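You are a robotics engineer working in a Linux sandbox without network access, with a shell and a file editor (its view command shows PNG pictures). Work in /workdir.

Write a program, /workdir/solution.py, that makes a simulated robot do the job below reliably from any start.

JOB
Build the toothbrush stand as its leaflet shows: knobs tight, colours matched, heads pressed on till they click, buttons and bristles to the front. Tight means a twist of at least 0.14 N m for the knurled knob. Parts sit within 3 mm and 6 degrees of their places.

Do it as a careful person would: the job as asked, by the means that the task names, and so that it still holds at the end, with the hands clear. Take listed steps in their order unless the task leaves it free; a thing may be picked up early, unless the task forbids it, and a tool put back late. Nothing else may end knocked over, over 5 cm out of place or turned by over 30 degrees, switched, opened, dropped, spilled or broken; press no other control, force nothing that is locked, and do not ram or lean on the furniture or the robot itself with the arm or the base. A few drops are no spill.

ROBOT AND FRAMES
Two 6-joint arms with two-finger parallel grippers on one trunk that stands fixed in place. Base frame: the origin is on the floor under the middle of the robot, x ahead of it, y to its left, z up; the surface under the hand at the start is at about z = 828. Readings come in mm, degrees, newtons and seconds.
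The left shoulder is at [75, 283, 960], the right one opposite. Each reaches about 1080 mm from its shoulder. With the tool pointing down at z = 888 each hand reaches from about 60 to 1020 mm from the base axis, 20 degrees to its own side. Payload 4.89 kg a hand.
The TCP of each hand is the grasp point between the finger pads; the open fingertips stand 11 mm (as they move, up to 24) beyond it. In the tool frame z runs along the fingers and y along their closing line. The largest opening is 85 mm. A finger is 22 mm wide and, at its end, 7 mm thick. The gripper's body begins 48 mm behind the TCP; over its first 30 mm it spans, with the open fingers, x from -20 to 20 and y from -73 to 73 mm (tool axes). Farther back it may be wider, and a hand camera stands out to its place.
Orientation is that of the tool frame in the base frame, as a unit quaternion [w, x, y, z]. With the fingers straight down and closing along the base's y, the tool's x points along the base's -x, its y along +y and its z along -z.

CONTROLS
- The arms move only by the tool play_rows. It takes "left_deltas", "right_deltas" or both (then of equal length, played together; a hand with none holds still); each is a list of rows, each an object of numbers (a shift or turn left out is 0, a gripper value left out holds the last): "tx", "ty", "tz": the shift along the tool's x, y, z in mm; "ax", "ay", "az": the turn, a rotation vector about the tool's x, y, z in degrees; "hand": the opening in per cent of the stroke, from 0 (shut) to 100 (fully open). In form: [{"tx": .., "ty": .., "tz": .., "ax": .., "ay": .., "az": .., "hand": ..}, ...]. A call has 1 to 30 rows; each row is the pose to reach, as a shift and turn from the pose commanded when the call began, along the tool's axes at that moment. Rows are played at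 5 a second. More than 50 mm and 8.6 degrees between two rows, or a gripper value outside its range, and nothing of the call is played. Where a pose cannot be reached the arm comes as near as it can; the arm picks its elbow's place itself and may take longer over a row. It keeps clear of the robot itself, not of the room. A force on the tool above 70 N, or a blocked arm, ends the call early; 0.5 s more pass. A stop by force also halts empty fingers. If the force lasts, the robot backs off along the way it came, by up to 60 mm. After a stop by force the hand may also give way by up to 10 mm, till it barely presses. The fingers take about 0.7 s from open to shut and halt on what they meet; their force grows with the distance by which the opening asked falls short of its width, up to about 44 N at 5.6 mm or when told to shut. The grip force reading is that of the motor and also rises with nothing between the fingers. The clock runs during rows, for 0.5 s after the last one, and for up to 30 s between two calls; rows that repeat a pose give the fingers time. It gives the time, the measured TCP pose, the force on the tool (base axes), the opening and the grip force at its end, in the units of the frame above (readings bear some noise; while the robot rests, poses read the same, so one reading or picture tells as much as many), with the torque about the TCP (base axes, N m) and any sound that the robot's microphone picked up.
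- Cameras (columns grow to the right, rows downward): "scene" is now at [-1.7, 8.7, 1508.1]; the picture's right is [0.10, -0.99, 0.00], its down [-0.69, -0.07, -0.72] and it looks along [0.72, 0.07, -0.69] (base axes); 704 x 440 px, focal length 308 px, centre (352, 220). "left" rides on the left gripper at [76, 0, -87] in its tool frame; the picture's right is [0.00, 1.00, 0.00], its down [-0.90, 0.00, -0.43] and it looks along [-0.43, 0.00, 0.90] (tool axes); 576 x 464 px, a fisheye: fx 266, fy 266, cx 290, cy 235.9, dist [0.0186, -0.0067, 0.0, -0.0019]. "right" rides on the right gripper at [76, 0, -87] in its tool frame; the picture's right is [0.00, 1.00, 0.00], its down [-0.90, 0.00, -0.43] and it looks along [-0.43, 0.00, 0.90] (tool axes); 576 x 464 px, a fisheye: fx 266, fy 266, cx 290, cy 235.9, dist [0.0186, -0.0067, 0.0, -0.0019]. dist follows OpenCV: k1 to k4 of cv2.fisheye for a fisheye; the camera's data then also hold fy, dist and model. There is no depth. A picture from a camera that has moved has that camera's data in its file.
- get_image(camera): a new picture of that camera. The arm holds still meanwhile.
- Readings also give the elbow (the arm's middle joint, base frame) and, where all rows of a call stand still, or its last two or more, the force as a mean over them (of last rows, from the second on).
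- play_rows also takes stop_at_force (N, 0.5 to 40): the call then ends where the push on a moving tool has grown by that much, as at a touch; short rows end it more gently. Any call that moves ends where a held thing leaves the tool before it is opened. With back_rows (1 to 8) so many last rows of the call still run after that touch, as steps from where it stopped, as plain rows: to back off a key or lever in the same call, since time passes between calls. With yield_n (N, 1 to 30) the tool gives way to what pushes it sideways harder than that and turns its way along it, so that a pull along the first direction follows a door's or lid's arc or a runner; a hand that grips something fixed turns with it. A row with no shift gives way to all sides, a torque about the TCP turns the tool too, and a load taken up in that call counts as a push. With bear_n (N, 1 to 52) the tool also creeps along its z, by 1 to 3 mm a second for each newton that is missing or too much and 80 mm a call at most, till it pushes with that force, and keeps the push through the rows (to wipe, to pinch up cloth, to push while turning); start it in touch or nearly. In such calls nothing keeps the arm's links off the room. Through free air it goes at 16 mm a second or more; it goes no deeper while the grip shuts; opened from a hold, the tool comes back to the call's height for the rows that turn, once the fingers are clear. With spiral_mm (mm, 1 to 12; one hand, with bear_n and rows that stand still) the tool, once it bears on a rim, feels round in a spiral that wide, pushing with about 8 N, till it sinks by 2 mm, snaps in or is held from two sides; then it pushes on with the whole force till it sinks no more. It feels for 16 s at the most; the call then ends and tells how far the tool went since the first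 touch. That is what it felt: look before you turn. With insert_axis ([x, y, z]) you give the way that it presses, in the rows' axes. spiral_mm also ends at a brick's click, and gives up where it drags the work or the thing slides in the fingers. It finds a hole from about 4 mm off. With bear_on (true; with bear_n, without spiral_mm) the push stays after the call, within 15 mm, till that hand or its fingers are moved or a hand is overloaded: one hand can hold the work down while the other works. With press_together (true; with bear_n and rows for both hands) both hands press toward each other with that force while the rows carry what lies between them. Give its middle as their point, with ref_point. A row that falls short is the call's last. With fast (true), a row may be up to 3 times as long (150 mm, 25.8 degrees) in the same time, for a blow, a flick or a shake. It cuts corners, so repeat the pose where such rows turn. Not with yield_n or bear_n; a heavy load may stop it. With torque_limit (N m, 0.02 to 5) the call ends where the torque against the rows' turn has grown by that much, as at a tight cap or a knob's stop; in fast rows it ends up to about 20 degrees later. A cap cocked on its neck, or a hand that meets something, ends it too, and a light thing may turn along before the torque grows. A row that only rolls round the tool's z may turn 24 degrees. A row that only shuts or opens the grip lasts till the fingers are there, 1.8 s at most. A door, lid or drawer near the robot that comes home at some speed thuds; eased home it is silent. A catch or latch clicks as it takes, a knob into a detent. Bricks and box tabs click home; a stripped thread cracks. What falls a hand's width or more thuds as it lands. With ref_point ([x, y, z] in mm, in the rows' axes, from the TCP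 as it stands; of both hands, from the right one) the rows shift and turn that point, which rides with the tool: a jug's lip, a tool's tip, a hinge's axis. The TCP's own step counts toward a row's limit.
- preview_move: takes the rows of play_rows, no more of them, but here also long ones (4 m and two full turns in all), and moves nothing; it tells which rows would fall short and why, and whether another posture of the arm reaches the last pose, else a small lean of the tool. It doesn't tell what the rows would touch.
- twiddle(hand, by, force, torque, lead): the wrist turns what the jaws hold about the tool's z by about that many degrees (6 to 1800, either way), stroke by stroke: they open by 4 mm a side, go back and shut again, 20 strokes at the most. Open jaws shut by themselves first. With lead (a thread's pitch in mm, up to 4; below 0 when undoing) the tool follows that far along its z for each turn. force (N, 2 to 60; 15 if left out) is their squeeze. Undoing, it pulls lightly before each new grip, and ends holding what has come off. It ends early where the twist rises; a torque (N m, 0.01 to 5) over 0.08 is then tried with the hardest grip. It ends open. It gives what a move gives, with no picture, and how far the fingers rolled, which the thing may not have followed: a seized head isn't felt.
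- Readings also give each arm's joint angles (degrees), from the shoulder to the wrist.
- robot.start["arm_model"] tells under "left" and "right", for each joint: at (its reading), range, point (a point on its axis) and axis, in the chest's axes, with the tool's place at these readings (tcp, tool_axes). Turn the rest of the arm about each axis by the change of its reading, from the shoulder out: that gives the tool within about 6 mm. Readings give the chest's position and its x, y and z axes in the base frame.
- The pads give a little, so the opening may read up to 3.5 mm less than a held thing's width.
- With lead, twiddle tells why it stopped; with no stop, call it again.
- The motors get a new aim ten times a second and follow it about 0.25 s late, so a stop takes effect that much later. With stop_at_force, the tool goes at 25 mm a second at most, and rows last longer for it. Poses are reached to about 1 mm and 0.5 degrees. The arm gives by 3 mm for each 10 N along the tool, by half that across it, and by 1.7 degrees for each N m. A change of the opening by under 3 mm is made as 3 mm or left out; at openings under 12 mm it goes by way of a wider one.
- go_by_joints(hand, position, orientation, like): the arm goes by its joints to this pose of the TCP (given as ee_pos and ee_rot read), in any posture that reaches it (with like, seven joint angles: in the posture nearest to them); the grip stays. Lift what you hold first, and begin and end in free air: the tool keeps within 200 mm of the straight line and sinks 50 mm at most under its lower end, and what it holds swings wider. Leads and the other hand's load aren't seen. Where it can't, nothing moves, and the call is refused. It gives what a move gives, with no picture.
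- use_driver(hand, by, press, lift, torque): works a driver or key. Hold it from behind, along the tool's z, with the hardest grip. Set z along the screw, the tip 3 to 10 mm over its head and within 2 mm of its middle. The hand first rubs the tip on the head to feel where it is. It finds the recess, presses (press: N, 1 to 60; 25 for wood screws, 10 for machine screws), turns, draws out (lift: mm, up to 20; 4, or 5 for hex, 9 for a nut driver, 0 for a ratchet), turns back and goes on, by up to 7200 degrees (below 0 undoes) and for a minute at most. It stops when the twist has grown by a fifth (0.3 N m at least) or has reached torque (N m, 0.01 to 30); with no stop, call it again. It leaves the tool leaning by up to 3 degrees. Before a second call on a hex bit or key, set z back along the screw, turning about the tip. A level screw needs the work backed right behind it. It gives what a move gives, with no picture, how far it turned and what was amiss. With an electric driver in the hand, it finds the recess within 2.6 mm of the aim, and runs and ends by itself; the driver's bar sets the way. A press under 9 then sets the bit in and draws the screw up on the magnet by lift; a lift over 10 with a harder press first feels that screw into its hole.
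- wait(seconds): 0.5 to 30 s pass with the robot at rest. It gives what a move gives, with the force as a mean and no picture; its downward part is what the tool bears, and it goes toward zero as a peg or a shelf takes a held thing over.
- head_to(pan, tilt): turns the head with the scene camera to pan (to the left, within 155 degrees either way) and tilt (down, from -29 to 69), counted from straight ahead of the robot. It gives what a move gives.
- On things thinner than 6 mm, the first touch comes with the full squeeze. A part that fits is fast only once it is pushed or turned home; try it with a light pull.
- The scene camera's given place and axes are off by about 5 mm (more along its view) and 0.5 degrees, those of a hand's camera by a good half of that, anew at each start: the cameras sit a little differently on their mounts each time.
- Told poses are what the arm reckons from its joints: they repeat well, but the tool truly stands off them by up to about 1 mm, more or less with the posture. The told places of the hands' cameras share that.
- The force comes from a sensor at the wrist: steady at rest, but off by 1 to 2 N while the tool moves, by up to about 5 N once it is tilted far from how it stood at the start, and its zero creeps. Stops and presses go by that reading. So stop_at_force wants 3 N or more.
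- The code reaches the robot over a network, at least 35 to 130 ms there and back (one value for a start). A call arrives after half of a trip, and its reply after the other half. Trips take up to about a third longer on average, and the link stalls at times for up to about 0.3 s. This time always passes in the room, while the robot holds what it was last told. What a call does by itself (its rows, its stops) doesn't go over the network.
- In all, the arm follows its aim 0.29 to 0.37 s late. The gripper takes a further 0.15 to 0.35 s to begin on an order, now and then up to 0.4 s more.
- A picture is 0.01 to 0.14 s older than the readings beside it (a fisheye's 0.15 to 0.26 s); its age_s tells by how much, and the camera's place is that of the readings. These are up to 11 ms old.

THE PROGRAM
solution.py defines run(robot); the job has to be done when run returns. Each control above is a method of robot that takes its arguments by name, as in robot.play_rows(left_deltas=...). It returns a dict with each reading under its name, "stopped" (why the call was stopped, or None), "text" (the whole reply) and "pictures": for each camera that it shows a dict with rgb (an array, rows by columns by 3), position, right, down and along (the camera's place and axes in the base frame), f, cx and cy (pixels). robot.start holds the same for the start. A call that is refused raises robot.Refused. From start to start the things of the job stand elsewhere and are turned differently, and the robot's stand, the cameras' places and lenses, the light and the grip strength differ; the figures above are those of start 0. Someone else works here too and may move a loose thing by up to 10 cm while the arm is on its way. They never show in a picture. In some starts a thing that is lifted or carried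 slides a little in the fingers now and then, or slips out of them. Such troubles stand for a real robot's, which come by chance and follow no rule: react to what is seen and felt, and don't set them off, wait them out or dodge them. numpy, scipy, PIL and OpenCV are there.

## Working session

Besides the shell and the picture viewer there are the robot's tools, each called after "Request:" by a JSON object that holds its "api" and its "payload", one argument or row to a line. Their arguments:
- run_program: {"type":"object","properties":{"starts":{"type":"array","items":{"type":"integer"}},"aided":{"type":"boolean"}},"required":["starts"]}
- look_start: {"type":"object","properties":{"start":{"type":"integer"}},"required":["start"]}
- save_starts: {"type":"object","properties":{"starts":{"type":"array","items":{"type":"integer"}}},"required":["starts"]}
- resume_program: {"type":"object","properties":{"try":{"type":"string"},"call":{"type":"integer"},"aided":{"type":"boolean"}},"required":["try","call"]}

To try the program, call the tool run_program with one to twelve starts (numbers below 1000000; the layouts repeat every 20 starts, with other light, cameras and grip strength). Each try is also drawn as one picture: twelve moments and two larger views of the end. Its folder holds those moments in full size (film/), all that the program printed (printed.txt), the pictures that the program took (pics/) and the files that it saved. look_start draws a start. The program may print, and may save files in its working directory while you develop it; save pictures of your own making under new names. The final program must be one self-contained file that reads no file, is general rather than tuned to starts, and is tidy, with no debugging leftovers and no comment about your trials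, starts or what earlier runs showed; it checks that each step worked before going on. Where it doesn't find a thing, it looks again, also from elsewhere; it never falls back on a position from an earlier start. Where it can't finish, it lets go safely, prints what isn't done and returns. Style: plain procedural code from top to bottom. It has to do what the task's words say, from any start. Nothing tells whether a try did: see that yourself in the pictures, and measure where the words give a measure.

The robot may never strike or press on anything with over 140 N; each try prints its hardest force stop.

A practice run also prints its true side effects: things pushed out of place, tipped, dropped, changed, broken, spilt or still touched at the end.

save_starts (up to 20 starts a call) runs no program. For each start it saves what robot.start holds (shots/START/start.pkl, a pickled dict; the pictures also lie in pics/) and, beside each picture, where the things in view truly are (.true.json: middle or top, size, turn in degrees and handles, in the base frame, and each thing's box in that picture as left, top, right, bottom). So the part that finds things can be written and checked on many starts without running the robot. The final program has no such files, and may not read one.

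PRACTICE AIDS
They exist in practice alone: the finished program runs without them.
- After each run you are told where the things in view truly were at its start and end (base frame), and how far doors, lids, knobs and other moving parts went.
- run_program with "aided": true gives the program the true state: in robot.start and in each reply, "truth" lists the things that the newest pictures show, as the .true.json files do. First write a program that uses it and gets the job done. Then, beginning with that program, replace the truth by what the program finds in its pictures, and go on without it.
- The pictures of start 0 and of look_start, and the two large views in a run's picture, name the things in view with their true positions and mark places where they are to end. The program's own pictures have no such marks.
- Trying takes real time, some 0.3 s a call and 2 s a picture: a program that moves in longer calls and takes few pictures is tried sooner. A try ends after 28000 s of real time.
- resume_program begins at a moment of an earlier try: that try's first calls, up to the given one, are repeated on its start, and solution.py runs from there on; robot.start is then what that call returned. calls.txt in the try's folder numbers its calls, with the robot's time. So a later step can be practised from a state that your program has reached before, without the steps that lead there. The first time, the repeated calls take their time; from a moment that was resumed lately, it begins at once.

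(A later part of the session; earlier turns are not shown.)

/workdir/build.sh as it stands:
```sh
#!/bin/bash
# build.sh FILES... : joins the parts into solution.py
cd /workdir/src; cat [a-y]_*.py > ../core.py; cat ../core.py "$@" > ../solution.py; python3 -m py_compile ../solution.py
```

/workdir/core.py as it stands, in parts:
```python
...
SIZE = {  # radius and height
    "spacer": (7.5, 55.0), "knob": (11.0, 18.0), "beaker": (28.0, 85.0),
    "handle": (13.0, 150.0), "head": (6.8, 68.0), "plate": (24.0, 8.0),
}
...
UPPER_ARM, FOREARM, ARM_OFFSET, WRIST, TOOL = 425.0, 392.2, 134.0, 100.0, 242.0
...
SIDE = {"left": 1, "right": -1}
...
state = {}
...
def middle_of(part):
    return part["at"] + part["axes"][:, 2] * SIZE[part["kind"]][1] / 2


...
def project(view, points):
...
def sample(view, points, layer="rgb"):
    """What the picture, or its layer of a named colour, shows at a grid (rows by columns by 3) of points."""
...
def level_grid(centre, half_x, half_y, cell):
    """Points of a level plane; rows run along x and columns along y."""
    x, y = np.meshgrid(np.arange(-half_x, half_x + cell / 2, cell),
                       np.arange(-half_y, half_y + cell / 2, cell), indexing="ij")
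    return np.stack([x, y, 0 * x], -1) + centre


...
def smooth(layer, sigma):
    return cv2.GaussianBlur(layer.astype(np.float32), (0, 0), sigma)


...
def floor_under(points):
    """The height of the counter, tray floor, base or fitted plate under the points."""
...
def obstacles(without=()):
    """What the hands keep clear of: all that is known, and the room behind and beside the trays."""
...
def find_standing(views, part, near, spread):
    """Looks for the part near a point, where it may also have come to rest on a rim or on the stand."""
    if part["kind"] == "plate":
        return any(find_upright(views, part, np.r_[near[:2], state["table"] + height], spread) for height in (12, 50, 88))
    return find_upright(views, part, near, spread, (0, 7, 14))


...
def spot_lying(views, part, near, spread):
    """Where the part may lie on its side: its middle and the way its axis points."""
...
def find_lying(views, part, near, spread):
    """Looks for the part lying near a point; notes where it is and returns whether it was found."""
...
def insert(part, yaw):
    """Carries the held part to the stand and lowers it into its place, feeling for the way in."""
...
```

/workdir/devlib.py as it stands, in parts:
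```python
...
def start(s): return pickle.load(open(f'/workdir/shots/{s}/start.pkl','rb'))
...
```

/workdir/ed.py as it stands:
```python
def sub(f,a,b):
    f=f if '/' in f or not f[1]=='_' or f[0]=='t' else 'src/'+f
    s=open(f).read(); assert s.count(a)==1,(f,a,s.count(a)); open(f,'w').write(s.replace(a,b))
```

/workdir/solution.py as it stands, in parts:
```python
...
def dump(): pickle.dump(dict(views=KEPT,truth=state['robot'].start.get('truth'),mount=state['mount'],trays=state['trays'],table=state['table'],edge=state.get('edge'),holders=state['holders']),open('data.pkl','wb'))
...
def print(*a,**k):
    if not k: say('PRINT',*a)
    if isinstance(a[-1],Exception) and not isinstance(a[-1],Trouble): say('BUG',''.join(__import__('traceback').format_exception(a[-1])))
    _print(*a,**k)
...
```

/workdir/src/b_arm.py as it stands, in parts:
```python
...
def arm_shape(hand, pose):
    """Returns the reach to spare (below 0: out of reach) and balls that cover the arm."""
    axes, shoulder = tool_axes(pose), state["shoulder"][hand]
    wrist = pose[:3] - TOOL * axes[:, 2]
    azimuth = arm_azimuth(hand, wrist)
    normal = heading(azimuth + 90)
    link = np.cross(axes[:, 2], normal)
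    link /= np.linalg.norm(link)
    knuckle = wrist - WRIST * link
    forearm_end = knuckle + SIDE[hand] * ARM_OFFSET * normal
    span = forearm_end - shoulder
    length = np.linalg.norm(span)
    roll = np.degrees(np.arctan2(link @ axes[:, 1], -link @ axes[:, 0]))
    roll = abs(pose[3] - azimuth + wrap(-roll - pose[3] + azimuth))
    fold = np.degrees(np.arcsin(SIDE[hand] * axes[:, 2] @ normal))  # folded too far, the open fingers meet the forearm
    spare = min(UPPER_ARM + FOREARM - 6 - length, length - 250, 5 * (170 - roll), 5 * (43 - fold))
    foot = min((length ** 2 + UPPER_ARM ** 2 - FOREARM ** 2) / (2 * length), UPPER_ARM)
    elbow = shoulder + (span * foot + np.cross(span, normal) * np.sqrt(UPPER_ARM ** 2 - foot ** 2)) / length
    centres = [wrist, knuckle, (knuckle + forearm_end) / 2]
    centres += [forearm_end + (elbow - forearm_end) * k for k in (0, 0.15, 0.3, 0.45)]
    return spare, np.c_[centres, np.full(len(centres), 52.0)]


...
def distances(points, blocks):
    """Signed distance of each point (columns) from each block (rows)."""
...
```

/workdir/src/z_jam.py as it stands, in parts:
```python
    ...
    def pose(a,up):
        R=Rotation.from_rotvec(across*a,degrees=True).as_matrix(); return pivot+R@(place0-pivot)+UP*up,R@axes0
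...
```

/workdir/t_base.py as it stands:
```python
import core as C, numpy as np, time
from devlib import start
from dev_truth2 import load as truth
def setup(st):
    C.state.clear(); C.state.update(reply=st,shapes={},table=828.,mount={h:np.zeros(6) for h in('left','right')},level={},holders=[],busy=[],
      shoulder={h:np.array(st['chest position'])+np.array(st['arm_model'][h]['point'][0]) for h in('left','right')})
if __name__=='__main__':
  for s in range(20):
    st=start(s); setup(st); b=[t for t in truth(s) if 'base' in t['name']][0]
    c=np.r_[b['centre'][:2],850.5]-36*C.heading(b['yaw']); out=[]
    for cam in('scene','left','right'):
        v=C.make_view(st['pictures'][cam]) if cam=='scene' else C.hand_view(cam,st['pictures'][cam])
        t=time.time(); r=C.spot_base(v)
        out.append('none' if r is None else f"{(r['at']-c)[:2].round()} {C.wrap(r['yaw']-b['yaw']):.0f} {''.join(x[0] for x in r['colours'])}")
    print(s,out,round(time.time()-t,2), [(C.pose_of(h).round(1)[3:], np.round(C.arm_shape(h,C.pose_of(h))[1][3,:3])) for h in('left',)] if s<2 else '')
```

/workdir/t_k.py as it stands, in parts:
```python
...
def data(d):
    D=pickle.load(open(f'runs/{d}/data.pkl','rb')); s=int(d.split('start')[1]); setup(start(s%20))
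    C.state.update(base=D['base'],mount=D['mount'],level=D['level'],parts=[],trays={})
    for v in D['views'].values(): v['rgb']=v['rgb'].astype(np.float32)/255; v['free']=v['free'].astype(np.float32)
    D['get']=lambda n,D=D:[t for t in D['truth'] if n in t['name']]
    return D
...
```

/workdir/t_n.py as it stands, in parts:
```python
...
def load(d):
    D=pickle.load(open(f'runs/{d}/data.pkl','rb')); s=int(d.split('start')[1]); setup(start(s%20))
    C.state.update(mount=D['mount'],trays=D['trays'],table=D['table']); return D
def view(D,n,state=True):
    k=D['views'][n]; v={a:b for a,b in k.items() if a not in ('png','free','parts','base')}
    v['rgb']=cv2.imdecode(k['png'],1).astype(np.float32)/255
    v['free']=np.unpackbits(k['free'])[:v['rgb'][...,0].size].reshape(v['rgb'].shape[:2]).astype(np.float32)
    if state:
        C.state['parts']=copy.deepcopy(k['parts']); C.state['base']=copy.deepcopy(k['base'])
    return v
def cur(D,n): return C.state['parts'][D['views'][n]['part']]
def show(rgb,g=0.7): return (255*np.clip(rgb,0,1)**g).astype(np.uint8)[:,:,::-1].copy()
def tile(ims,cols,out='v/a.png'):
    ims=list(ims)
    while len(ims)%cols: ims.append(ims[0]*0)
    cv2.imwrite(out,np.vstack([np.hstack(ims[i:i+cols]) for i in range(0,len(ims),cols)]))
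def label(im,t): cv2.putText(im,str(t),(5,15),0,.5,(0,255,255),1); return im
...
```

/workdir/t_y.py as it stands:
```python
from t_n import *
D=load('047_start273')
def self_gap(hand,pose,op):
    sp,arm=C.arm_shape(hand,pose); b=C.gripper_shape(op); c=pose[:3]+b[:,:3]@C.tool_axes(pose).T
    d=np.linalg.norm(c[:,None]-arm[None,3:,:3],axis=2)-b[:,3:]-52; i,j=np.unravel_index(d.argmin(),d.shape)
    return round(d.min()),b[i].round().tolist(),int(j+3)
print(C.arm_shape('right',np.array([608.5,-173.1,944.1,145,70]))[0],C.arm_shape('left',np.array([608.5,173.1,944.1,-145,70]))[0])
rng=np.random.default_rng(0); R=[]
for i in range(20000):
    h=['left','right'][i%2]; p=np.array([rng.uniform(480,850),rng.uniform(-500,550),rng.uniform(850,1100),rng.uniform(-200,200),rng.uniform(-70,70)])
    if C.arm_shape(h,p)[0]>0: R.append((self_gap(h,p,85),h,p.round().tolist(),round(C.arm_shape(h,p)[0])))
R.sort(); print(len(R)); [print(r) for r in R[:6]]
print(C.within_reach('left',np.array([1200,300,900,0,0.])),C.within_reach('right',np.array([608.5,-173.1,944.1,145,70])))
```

```bash
cd /workdir; cat > /tmp/e.py <<'EOF'
import sys; sys.path.insert(0,'/workdir')
from ed import sub
sub('b_arm.py','''    fold = np.degrees(np.arcsin(SIDE[hand] * axes[:, 2] @ normal))  # folded too far, the open fingers meet the forearm
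    spare = min(UPPER_ARM + FOREARM - 6 - length, length - 250, 5 * (170 - roll), 5 * (43 - fold))
''','''    fold = np.degrees(np.arcsin(SIDE[hand] * axes[:, 2] @ normal))  # folded too far, fingers or camera meet the forearm
    spare = min(UPPER_ARM + FOREARM - 6 - length, length - 250, 5 * (170 - roll), 5 * (43 - fold),
                3 * (np.linalg.norm(pose[:3] + axes @ (78, 0, -100) - forearm_end) - 90))
''')
EOF
python /tmp/e.py; ./build.sh dev.txt; python t_y.py | head -5; sed -n '128,152p' runs/047_start271/out.txt | cut -c1-250; for s in 272 274 275; do echo == $s; grep -n -E "DROPPED|PINCH|pinched|moved clear|PRINT|examined|took|plan_for|drop" runs/047_start$s/out.txt | cut -c1-200 | head -50; done
```

```text
-81.83660972488408 -81.98005533406561
9895
((0, [78.0, 0.0, -100.0, 21.0], 4), 'right', [695.0, -189.0, 996.0, 64.0, 63.0], 1)
((1, [78.0, 0.0, -100.0, 21.0], 4), 'left', [704.0, 248.0, 943.0, -61.0, 68.0], 15)
((10, [78.0, 0.0, -100.0, 21.0], 4), 'right', [654.0, -451.0, 1042.0, 39.0, 64.0], 32)
 581.5 DROPPED knob [([-1.0, 81.0, 15.0], 61.0, 86), ([181.0, 32.0, 99.0], -42.0, 0)]
 581.5 INSTALL knob 106.0 cpu 44
 595.1  find knob True [840.7, 288.9, 834.7] err [-0.3, -0.1, 0.7] yaw 3.2 lean 0.0/86 0.65(70) 0.66(71) 0.54(58) 0.44(47) 0.42(45) 0.19(17) v90
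 616.2  find knob True [841.7, 289.3, 831.6] err [0.7, 0.3, -2.4] yaw 3.2 lean 0.0/86 0.57(102) 0.58(105) 0.33(59) 0.54(98) v95
 616.2  examined True err [0.7, 0.3, -2.4] yaw 3.2 lean 0.0/86 [-0.0, 0.0, 1.0]
 616.2  plan None
 616.2  plan None
 616.2  plan ('left', [834.0, 291.0, 860.0, -11.0, -10.0], -15, [772.0, -101.0, 919.0], 0)
 616.2  plan_for True
 616.2  PINCH ('left', [833.0, 289.0, 860.0, 0.0, -20.0], 36, [672.0, 5.0, 856.0, 0.0, -20.0]) [-0.0, 0.0, 1.0]
 627.3  pinched [833.4, 289.6, 860.5, 0.0, -20.0] F=[-0.4, 0.1, 1.0] op=25.5
 643.8  moved clear [680.4, 4.7, 836.7]
 653.7  find knob True [679.3, 5.1, 827.6] err [-0.7, 0.1, -2.4] yaw 2.2 lean 0.0/86 0.69(74) 0.65(70) 0.55(59) 0.19(20) 0.19(21) 0.15(16) v98
 674.3  find knob True [679.6, 4.9, 827.6] err [-0.4, -0.1, -2.4] yaw 2.2 lean 0.0/86 0.51(91) 0.56(101) 0.51(91) v103
 674.3  examined True err [-0.4, -0.1, -2.4] yaw 2.2 lean 0.0/86 [-0.0, -0.0, 1.0]
 674.3  plan ('left', [677.0, 5.0, 856.0, 4.0, -10.0], 0, [772.0, -101.0, 919.0], 0)
 674.3  plan_for True
 684.1   ! take the fingers missed the knob 
 684.1 PRINT Mishap: the fingers missed the knob
 684.1 RECOVER [677.1, 4.6, 856.5, 4.1, -10.1] F=[-0.4, 0.0, 1.2] op=26.4
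 699.0  find knob True [679.6, 4.2, 827.6] err [-0.4, -0.8, -2.4] yaw 2.2 lean 0.0/86 0.57(62) 0.64(69) 0.53(57) 0.28(30) 0.19(20) 0.19(21) v106
 719.7  find knob True [679.4, 4.3, 827.6] err [-0.6, -0.7, -2.4] yaw 2.2 lean 0.0/86 0.52(93) 0.55(99) 0.52(93) v111
 719.7  examined True err [-0.6, -0.7, -2.4] yaw 2.2 lean 0.0/86 [-0.0, -0.0, 1.0]
 719.7  plan ('left', [677.0, 5.0, 856.0, -26.0, -10.0], -15, [772.0, -101.0, 919.0], 0)
 719.7  plan_for True
== 272
24:  94.4  took True [626.3, 282.7, 877.9, 150.3, -29.8] F=[1.4, 0.4, -1.2] op=16.1
25: 111.5 DROPPED spacer [([25.0, -19.0, 31.0], 39.0, 0), ([-16.0, 35.0, 11.0], -178.0, 90)]
31: 145.6  examined True err [-3.3, 0.2, 0.5] yaw -2.0 lean 90.0/90 [0.0, 1.0, 0.0]
36: 145.6  plan_for False
37: 145.6  PINCH ('left', [643.0, 360.0, 855.0, 0.0, 0.0], 69, [530.0, 4.0, 851.0, 0.0, 0.0]) [0.0, 1.0, 0.0]
38: 159.2  pinched [642.9, 359.7, 855.8, -0.1, 0.1] F=[0.6, 0.4, 0.0] op=55.1
39: 175.9  moved clear [539.9, 4.0, 835.3]
44: 207.4  examined True err [-1.1, 0.5, 0.5] yaw -2.0 lean 90.0/90 [0.0, 1.0, 0.0]
46: 207.4  plan_for True
47: 223.9  took True [542.0, 33.6, 855.6, 90.1, 44.9] F=[-1.0, -1.4, 0.2] op=14.8
51: 267.1  examined True err [-0.2, -0.3, 0.5] yaw -45.1 lean 0.0/180 [-0.0, -0.0, 1.0]
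53: 267.1  plan_for True
54: 277.0  took True [540.0, 2.5, 875.0, -0.1, -0.3] F=[-0.2, -0.1, 0.1] op=15.6
65: 304.2  took True [598.2, 324.5, 878.5, -75.0, -30.0] F=[-0.2, -1.2, 0.8] op=16.1
66: 314.5 DROPPED spacer []
72: 348.1  examined True  [-0.31, 0.95, 0.0]
77: 348.1  plan_for False
78: 348.1  PINCH ('left', [629.0, 373.0, 859.0, -40.0, -38.0], 45, [524.0, 29.0, 855.0, -40.0, -38.0]) [-0.31, 0.95, 0.0]
80: 360.0  pinched [629.5, 373.2, 861.0, -39.9, -38.1] F=[-1.4, -1.2, 0.1] op=0.0
82: 360.0 PRINT Mishap: the fingers missed the spacer
88: 397.3  examined True  [-0.21, 0.98, 0.0]
93: 397.3  plan_for False
94: 397.3  PINCH None [-0.21, 0.98, 0.0]
96: 397.3 PRINT Mishap: there is no way to take the spacer
102: 445.8  examined True  [-0.21, 0.98, 0.0]
107: 445.8  plan_for False
108: 445.8  PINCH None [-0.21, 0.98, 0.0]
110: 445.8 PRINT Mishap: there is no way to take the spacer
120: 519.0  examined False  [-0.21, 0.98, 0.0]
129: 578.4  examined False  [-0.21, 0.98, 0.0]
142: 657.9 PRINT Not done: spacer, plate, knob, knob, blue handle, pink handle, green handle, orange handle, blue head, pink head, green head, orange head, beaker
== 274
24:  86.9 drop failed the spacer is not where it was
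29: 123.6  examined True err [-0.9, 0.3, 0.3] yaw -78.0 lean 0.0/0 [-0.0, 0.0, 1.0]
31: 123.6  plan_for True
32: 134.7  took True [620.1, 439.5, 879.1, -0.1, 0.3] F=[-0.3, 0.3, 0.5] op=15.5
44: 165.2  took True [583.7, 276.9, 877.3, 15.2, -38.0] F=[1.9, -0.6, 1.7] op=14.8
45: 178.0 DROPPED spacer [([-6.0, -87.0, 15.0], -169.0, 84), ([187.0, 22.0, 49.0], 4.0, 0)]
51: 212.7  examined True err [0.9, 2.8, -3.7] yaw -11.0 lean 90.0/84 [0.0, 1.0, 0.0]
53: 212.7  plan_for True
54: 212.7  PINCH ('left', [591.0, 369.0, 859.0, 80.0, 0.0], 33, [571.0, 75.0, 855.0, 80.0, 0.0]) [0.0, 1.0, 0.0]
56: 224.9 PRINT Mishap: the left hand was stopped: stopped in row 3 (left hand): the force on the tool changed by as much as was asked; the commanded pose now lies on the row's line, as far along as t
62: 263.4  examined True err [0.9, 2.3, -3.7] yaw -11.0 lean 90.0/84 [0.0, 1.0, 0.0]
64: 263.4  plan_for True
65: 279.6  took True [590.0, 369.9, 859.9, 90.0, 45.3] F=[-0.4, 0.1, -0.2] op=14.8
69: 327.4  examined True err [-0.9, 0.7, 0.3] yaw -47.0 lean 0.0/0 [-0.0, -0.0, 1.0]
71: 327.4  plan_for True
72: 337.5  took True [563.1, 51.7, 874.2, -0.1, -0.0] F=[0.1, 0.0, 0.4] op=15.5
81: 355.6  plan_for True
84: 360.6  took False [743.5, 356.0, 916.9, 88.1, 0.0] F=[-0.1, 0.2, 0.1] op=66.2
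86: 360.6  plan_for True
89: 367.9  took True [749.1, 397.5, 870.2, 87.0, 0.0] F=[-0.8, 0.5, 3.9] op=47.9
102: 398.6  took True [690.7, 391.6, 861.5, 45.1, 30.1] F=[0.0, -0.4, -0.7] op=21.6
103: 411.7 DROPPED knob [([-30.0, -57.0, 13.0], -94.0, 0), ([-4.0, -72.0, 15.0], 152.0, 86)]
107: 443.9  examined True err [-1.0, 0.0, -0.2] yaw 38.4 lean 0.0/0 [0.0, 0.0, 1.0]
109: 443.9  plan_for True
110: 443.9  PINCH ('left', [612.0, 389.0, 860.0, 0.0, -20.0], 36, [562.0, 75.0, 856.0, 0.0, -20.0]) [0.0, 0.0, 1.0]
112: 452.1 PRINT Mishap: the left hand was stopped: stopped in row 5 (left hand): the force on the tool changed by as much as was asked; the commanded pose now lies on the row's line, as far along as 
116: 487.9  examined True err [-0.9, 0.1, -0.2] yaw 38.4 lean 0.0/0 [0.0, 0.0, 1.0]
118: 487.9  plan_for True
120: 494.5 PRINT Mishap: the left hand was stopped: stopped in row 4 (left hand): the force on the tool changed by as much as was asked; the commanded pose now lies on the row's line, as far along as 
124: 530.6  examined True err [-1.0, 0.1, -0.2] yaw 38.4 lean 0.0/0 [0.0, 0.0, 1.0]
126: 530.6  plan_for True
128: 539.2 PRINT Mishap: the left hand was stopped: stopped in row 5 (left hand): the force on the tool changed by as much as was asked; the commanded pose now lies on the row's line, as far along as 
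132: 575.3  examined True err [-0.8, -0.2, -0.2] yaw 38.4 lean 0.0/0 [0.0, 0.0, 1.0]
134: 575.3  plan_for True
136: 582.3 PRINT Mishap: the left hand was stopped: stopped in row 5 (left hand): the force on the tool changed by as much as was asked; the commanded pose now lies on the row's line, as far along as 
140: 618.6  examined True err [-0.9, 0.0, -0.2] yaw 38.4 lean 0.0/0 [-0.0, -0.0, 1.0]
142: 618.6  plan_for True
144: 627.0 PRINT Mishap: the left hand was stopped: stopped in row 5 (left hand): the force on the tool changed by as much as was asked; the commanded pose now lies on the row's line, as far along as 
148: 663.0  examined True err [-1.0, 0.2, -0.2] yaw 38.4 lean 0.0/0 [0.0, -0.0, 1.0]
150: 663.0  plan_for True
152: 678.7 PRINT Mishap: the left hand was stopped: stopped in row 4 (left hand): the force on the tool changed by as much as was asked; the commanded pose now lies on the row's line, as far along as 
156: 718.3  examined True err [-1.1, -0.0, -0.2] yaw 38.4 lean 0.0/0 [0.0, 0.0, 1.0]
158: 718.3  plan_for True
160: 726.9 PRINT Mishap: the left hand was stopped: stopped in row 5 (left hand): the force on the tool changed by as much as was asked; the commanded pose now lies on the row's line, as far along as 
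164: 762.9  examined True err [-1.0, -0.1, -0.2] yaw 38.4 lean 0.0/0 [0.0, 0.0, 1.0]
166: 762.9  plan_for True
168: 769.6 PRINT Mishap: the left hand was stopped: stopped in row 4 (left hand): the force on the tool changed by as much as was asked; the commanded pose now lies on the row's line, as far along as 
172: 805.6  examined True err [-1.0, 0.0, -0.2] yaw 38.4 lean 0.0/0 [-0.0, -0.0, 1.0]
174: 805.6  plan_for True
176: 814.0 PRINT Mishap: the left hand was stopped: stopped in row 5 (left hand): the force on the tool changed by as much as was asked; the commanded pose now lies on the row's line, as far along as 
== 275
24:  89.4  took True [582.9, 458.7, 878.5, 30.3, -30.1] F=[0.1, -0.2, -0.5] op=14.8
25: 102.5 DROPPED spacer [([10.0, -81.0, 31.0], 95.0, 0), ([-8.0, 26.0, 32.0], -144.0, 94)]
31: 137.2  examined False err [2.1, 1.6, -20.2] yaw 6.0 lean 90.0/94 [-0.67, 0.74, 0.0]
36: 172.4  examined False err [0.1, 1.3, -20.2] yaw 0.0 lean 90.0/94 [-0.59, 0.81, 0.0]
41: 208.9  examined False err [-5.9, -4.7, -20.2] yaw 0.0 lean 90.0/94 [-0.59, 0.81, 0.0]
52: 280.8  examined False err [38.1, -200.7, -1.7] yaw -30.0 lean 90.0/94 [-0.1, 0.99, 0.0]
63: 348.7 PRINT Not done: spacer, spacer, plate, knob, knob, blue handle, pink handle, green handle, orange handle, blue head, pink head, green head, orange head, beaker
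```

```bash
cd /workdir; cat > t_y.py <<'EOF'
from t_n import *
def crop(v,c,k=5,w=130):
    p=C.project(v,np.array(c,float)); im=cv2.resize(show(v['rgb']),None,fx=k,fy=k,interpolation=cv2.INTER_CUBIC)
    x,y=np.clip((p+.5)*k,(w,w),np.array(im.shape[1::-1])-w).astype(int); return im[y-w:y+w,x-w:x+w].copy()
if __name__=='__main__':
    ims=[]
    D=load('047_start271')
    for ns,c in ((range(91,96),(841,289,843)),(range(99,104),(680,5,839))):
        ims+=[label(crop(view(D,n),c),n) for n in ns]
    D=load('047_start274')
    ns=[n for n,v in enumerate(D['views']) if 'examine' in v['tag'] and 411<v['time']<445]
    ims+=[label(crop(view(D,n),(613,377,843)),n) for n in ns]
    tile(ims,5)
EOF
python t_y.py
```

```text
(no output)
```

View /workdir/v/a.png

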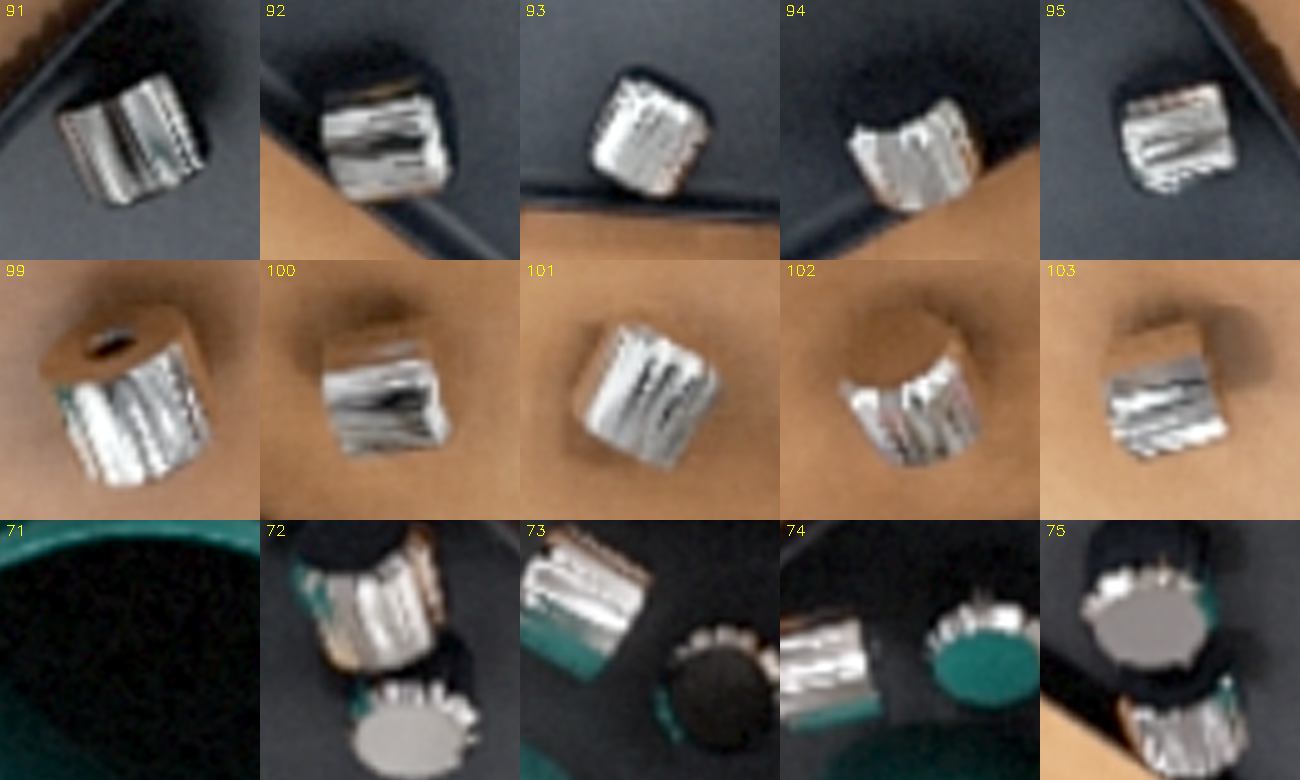

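```bash
cd /workdir; cat > t_z.py <<'EOF'
from t_n import *
import glob,os
S=[]
for f in sorted(glob.glob('runs/*/data.pkl')):
    d=f.split('/')[1]
    try:
        D=pickle.load(open(f,'rb')); V=D['views']
        if 'edge' not in D or not V or 'parts' not in V[0]: 
            if not V or 'parts' not in V[0]: continue
        n=0
        while n<len(V):
            if 'examine' in V[n]['tag']:
                m=n
                while m<len(V) and 'examine' in V[m]['tag'] and m<n+5 and V[m]['part']==V[n]['part']: m+=1
                k=V[n]
                if k['part'] is not None:
                    p=k['parts'][k['part']]
                    if p['kind'] in('knob','spacer') and 'at' in p:
                        T=[t for v in V[n:m] for t in (v['truth'] or []) if p['kind'] in t['name']]
                        mid=p['at']+p['axes'][:,2]*C.SIZE[p['kind']][1]/2
                        t=min(T,key=lambda t:np.linalg.norm(t['centre']-mid),default=None)
                        S.append(dict(run=d,ns=list(range(n,m)),views=V[n:m],truth=t,dist=t and np.linalg.norm(t['centre']-mid),kind=p['kind'],D={a:b for a,b in D.items() if a!='views'}))
                n=m
            else: n+=1
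    except Exception as e: print(d,repr(e))
pickle.dump(S,open('exam.pkl','wb')); print(len(S))
import collections; print(collections.Counter((s['kind'],'none' if not s['truth'] or s['dist']>25 else 'lying' if 45<s['truth']['tilt']<135 else 'up' if s['truth']['tilt']<45 else 'flip') for s in S))
EOF
time python t_z.py
```

```text
006_start4 KeyError(0)
007_start12 KeyError(0)
007_start17 KeyError(0)
007_start18 KeyError(0)
007_start8 KeyError(0)
008_start0 KeyError(0)
009_start12 KeyError(0)
009_start17 KeyError(0)
009_start18 KeyError(0)
009_start8 KeyError(0)
010_start12 KeyError(0)
010_start17 KeyError(0)
010_start18 KeyError(0)
010_start8 KeyError(0)
157
Counter({('knob', 'up'): 48, ('knob', 'none'): 41, ('spacer', 'up'): 26, ('spacer', 'lying'): 20, ('spacer', 'none'): 13, ('knob', 'lying'): 8, ('spacer', 'flip'): 1})
real	0m10.659s
user	0m5.358s
sys	0m3.531s
```

```bash
cd /workdir; cat > t_z.py <<'EOF'
from t_n import *
S=pickle.load(open('exam.pkl','rb'))
def prep(s):
    D=dict(s['D'],views=s['views']); setup(start(int(s['run'].split('start')[1])%20))
    C.state.update(mount=D['mount'],trays=D['trays'],table=D['table'],edge=D.get('edge') or 540,holders=D.get('holders',[]),busy=[])
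    vs=[view(D,n) for n in range(len(D['views']))]; view(D,0); p=cur(D,0); mid=C.middle_of(p); blocks=C.obstacles([p])
    vs=[v for v in vs if C.distances(np.linspace(v["place"], mid + 8 * C.UP, 60), blocks).min() > 0] or vs
    return vs,p,mid
def cls(s): return 'none' if not s['truth'] or s['dist']>25 else 'lying' if 45<s['truth']['tilt']<135 else 'up'
if __name__=='__main__':
  F=[]; fo=C.fit_outline
  def f2(*a,**k): r=fo(*a,**k); F.append(r[2]); return r
  C.fit_outline=f2; out=[]
  for s in S:
    vs,p,mid=prep(s); F.clear(); q=copy.deepcopy(p)
    st=C.find_standing(vs,p,mid,25); sh=max(F,default=0); p.update(q)
    ly=C.spot_lying(vs,p,mid,25); ok=C.find_lying(vs,p,mid,25)
    out.append((s['kind'],cls(s),s['run'],s['ns'][0],st,round(sh,2),ok,round(float(ly[0][2]),2) if ly else 0,round(float(np.linalg.norm((ly[0][0]-s['truth']['centre'])[:2]))) if ly and s['truth'] else None))
  for o in sorted(out):
    if o[1]=='lying' or o[7] or (o[1]=='up')!=o[4]: print(*o)
EOF
time python t_z.py
```

```text
knob lying 028_start122 49 True 0.53 False 0 None
knob lying 028_start122 62 False 0.5 False 0 None
knob lying 028_start122 70 False 0.45 False 0 None
knob lying 047_start271 91 True 0.58 False 0 None
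knob lying 047_start271 99 True 0.56 False 0 None
knob lying 047_start271 107 True 0.55 False 0 None
knob lying 047_start271 120 False 0.6 False 0 None
knob lying 047_start271 162 False 0.56 False 0 None
knob none 028_start125 69 True 0.76 False 0 None
knob none 032_start213 82 False 0.38 True 0.14 401
knob none 032_start213 101 False 0 True 0.17 402
knob none 032_start213 131 False 0 True 0.15 436
knob none 032_start213 147 False 0 True 0.17 443
knob none 032_start213 155 False 0 True 0.18 443
knob none 032_start213 163 False 0 False 0.14 399
knob none 032_start213 171 False 0 False 0.15 435
knob none 032_start213 182 False 0 False 0.14 401
knob none 032_start213 195 False 0 False 0.16 404
knob none 032_start213 203 False 0 False 0.14 416
knob none 046_start267 104 False 0.31 True 0.13 288
knob none 046_start267 120 False 0.3 True 0.15 287
knob none 046_start267 136 False 0.35 True 0.15 250
knob none 046_start267 147 False 0.33 False 0.15 292
knob none 046_start267 160 False 0.32 False 0.13 281
knob none 046_start267 187 False 0.29 True 0.14 250
knob none 047_start271 146 False 0 True 0.14 183
knob none 047_start271 154 False 0 True 0.13 188
knob none 047_start271 170 False 0.32 True 0.13 189
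knob none 047_start271 189 False 0.38 False 0.14 185
knob none 047_start271 202 False 0 True 0.14 213
knob none 047_start271 223 False 0 True 0.15 213
knob up 028_start125 61 True 0.74 True 0.13 35
knob up 046_start267 96 False 0.8 False 0 None
knob up 046_start267 155 False 0.74 False 0 None
knob up 046_start267 168 False 0.82 False 0 None
knob up 047_start271 141 False 0.75 False 0 None
knob up 047_start271 184 False 0.76 False 0 None
spacer lying 028_start124 39 False 0 False 0.18 4
spacer lying 028_start124 53 False 0.18 False 0.2 2
spacer lying 028_start124 67 False 0.2 False 0.2 2
spacer lying 047_start268 34 False 0 True 0.29 1
spacer lying 047_start268 42 False 0 True 0.24 3
spacer lying 047_start269 28 False 0.15 True 0.2 0
spacer lying 047_start269 36 False 0 True 0.26 1
spacer lying 047_start271 28 False 0.24 True 0.24 2
spacer lying 047_start271 36 False 0 True 0.27 2
spacer lying 047_start271 55 False 0 True 0.24 3
spacer lying 047_start271 63 False 0 True 0.28 2
spacer lying 047_start272 28 False 0 True 0.2 3
spacer lying 047_start272 36 False 0 True 0.23 1
spacer lying 047_start273 28 False 0 True 0.21 2
spacer lying 047_start273 36 False 0 True 0.24 2
spacer lying 047_start274 39 False 0 True 0.15 3
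spacer lying 047_start274 47 False 0 True 0.17 3
spacer lying 047_start275 28 False 0.24 False 0 None
spacer lying 047_start275 36 False 0 False 0 None
spacer lying 047_start275 44 False 0.25 False 0 None
spacer none 028_start124 78 False 0 False 0.17 2
spacer none 028_start124 95 False 0 False 0.16 267
spacer none 047_start272 55 False 0.16 True 0.24 None
spacer none 047_start272 63 False 0 True 0.23 None
spacer none 047_start272 71 False 0.28 True 0.26 None
spacer none 047_start272 85 False 0 False 0.22 None
spacer none 047_start272 99 False 0 False 0.22 None
spacer none 047_start273 44 True 0.83 False 0 None
spacer none 047_start273 55 True 0.85 False 0 None
spacer up 028_start122 31 False 0.86 False 0 None
real	1m11.224s
user	1m10.134s
sys	0m0.745s
```

```bash
cd /workdir; cat > t_k2.py <<'EOF'
from t_z import *
def streaks(views,c,z=19,R=6.5):
    grid=C.level_grid(np.r_[c[:2],C.floor_under(c)+z],9,9,.5); inside=np.linalg.norm((grid-grid[18,18])[...,:2],axis=2)<R; T=[]
    for v in views:
        gx,gy=np.gradient(C.smooth(np.sqrt(np.clip(C.sample(v,grid).mean(2),0,1)),1.0),.5)
        g=(gx+1j*gy)[inside]; T.append(((g**2/(abs(g)+.02)).mean(),abs(g).mean()))
    T=np.array(T); m=T[:,0].mean()
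    return round(abs(m)*100,2),round(T[:,1].real.mean()*100,2),round((np.degrees(np.angle(m))/2+90)%180),np.round(np.abs(T[:,0])*100,1).tolist()
out=[]
for s in S:
    if s['kind']!='knob' or cls(s)=='none': continue
    vs,p,mid=prep(s); t=s['truth']
    out.append((cls(s),streaks(vs,np.array(t['centre'],float)),s['run'],s['ns'][0],t['yaw'],t['tilt'],round(s['dist'])))
out.sort(key=lambda o:-o[1][0])
for o in out[:22]: print(*o)
print([ (k,v) for k,v in S[0]['truth'].items()])
EOF
python t_k2.py; for s in 268 269 273; do grep -E "DROPPED" runs/047_start$s/out.txt | cut -c1-200; done
```

```text
lying (np.float32(4.97), np.float32(8.1), 90, [6.199999809265137, 3.9000000953674316, 7.699999809265137, 2.299999952316284]) 028_start122 49 176.0 86 3
lying (np.float32(4.59), np.float32(7.41), 86, [5.099999904632568, 7.599999904632568, 2.700000047683716, 3.299999952316284]) 028_start122 70 -94.0 86 4
lying (np.float32(3.7), np.float32(7.45), 150, [5.599999904632568, 1.0, 4.900000095367432, 3.200000047683716, 4.199999809265137]) 047_start271 99 62.0 86 2
lying (np.float32(3.6), np.float32(6.85), 150, [7.400000095367432, 3.0999999046325684, 1.2999999523162842, 1.600000023841858, 4.800000190734863]) 047_start271 91 61.0 86 1
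lying (np.float32(3.46), np.float32(6.11), 85, [2.200000047683716, 5.099999904632568, 5.599999904632568, 2.4000000953674316, 2.299999952316284]) 028_start122 62 -94.0 86 2
lying (np.float32(3.44), np.float32(7.26), 149, [5.5, 1.899999976158142, 5.0, 1.399999976158142, 4.0]) 047_start271 107 62.0 86 3
lying (np.float32(3.21), np.float32(6.53), 163, [6.300000190734863, 1.7000000476837158, 4.400000095367432, 1.100000023841858, 3.0]) 047_start271 120 75.0 86 6
lying (np.float32(2.81), np.float32(6.01), 165, [6.099999904632568, 1.100000023841858, 3.799999952316284, 1.100000023841858, 2.299999952316284]) 047_start271 162 75.0 86 18
up (np.float32(1.64), np.float32(2.59), 135, [4.400000095367432, 0.10000000149011612, 0.20000000298023224, 3.5999999046325684, 0.0]) 032_start213 46 -92.0 0 2
up (np.float32(1.53), np.float32(2.55), 137, [4.0, 0.10000000149011612, 0.0, 3.5999999046325684, 0.0]) 032_start213 54 -92.0 0 1
up (np.float32(0.45), np.float32(1.75), 131, [0.0, 0.20000000298023224, 1.600000023841858, 0.0]) 040_start223 39 -99.0 0 2
up (np.float32(0.42), np.float32(1.58), 130, [1.7000000476837158, 0.0, 0.0, 0.0]) 024_start102 38 -94.0 0 0
up (np.float32(0.38), np.float32(2.12), 173, [2.200000047683716, 0.20000000298023224, 0.10000000149011612, 0.800000011920929, 1.100000023841858]) 028_start125 61 -121.0 0 1
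up (np.float32(0.31), np.float32(1.37), 42, [0.0, 0.10000000149011612, 0.10000000149011612, 1.2000000476837158]) 043_start240 50 -94.0 0 2
up (np.float32(0.24), np.float32(1.25), 63, [1.2999999523162842, 0.20000000298023224, 0.10000000149011612, 0.20000000298023224, 0.20000000298023224]) 030_start140 100 -173.0 0 2
up (np.float32(0.15), np.float32(1.13), 48, [0.800000011920929, 0.10000000149011612, 0.10000000149011612, 0.20000000298023224, 0.0]) 030_start140 129 -171.0 0 4
up (np.float32(0.13), np.float32(0.99), 50, [0.699999988079071, 0.10000000149011612, 0.10000000149011612, 0.20000000298023224, 0.10000000149011612]) 030_start140 84 -173.0 0 2
up (np.float32(0.13), np.float32(0.73), 156, [0.10000000149011612, 0.20000000298023224, 0.5, 0.0, 0.0]) 046_start267 155 -29.0 0 23
up (np.float32(0.13), np.float32(0.96), 115, [0.10000000149011612, 0.30000001192092896, 0.10000000149011612, 0.0]) 047_start274 127 -94.0 0 2
up (np.float32(0.12), np.float32(1.01), 100, [0.0, 0.20000000298023224, 0.0, 0.6000000238418579]) 032_start151 40 -81.0 0 2
up (np.float32(0.12), np.float32(1.09), 52, [0.20000000298023224, 0.10000000149011612, 0.30000001192092896, 0.0, 0.0]) 043_start239 41 -86.0 0 2
up (np.float32(0.12), np.float32(0.68), 59, [0.10000000149011612, 0.10000000149011612, 0.5, 0.0, 0.10000000149011612]) 045_start4 51 -21.0 0 1
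[('name', 'spacer tube'), ('centre', [578.0, 378.0, 868.0]), ('size', [15.0, 15.0, 55.0]), ('yaw', -173.0), ('tilt', 0), ('foot_top_z', [841.0, 896.0])]
 143.3 DROPPED spacer [([181.0, -29.0, 49.0], 59.0, 0), ([-8.0, -67.0, 11.0], -158.0, 90)]
 103.0 DROPPED spacer [([-25.0, 20.0, 11.0], 15.0, 90), ([-73.0, -88.0, 31.0], -143.0, 0)]
 538.8 DROPPED pink head [([-41.0, -78.0, 15.0], 132.0, 84)]
 101.5 DROPPED spacer [([-50.0, 23.0, 11.0], -10.0, 90), ([-86.0, -97.0, 32.0], 157.0, 0)]
 674.6 DROPPED blue head [([56.0, -80.0, 15.0], 58.0, 83)]
 800.8 DROPPED pink head [([-18.0, -79.0, 15.0], 54.0, 85)]
```

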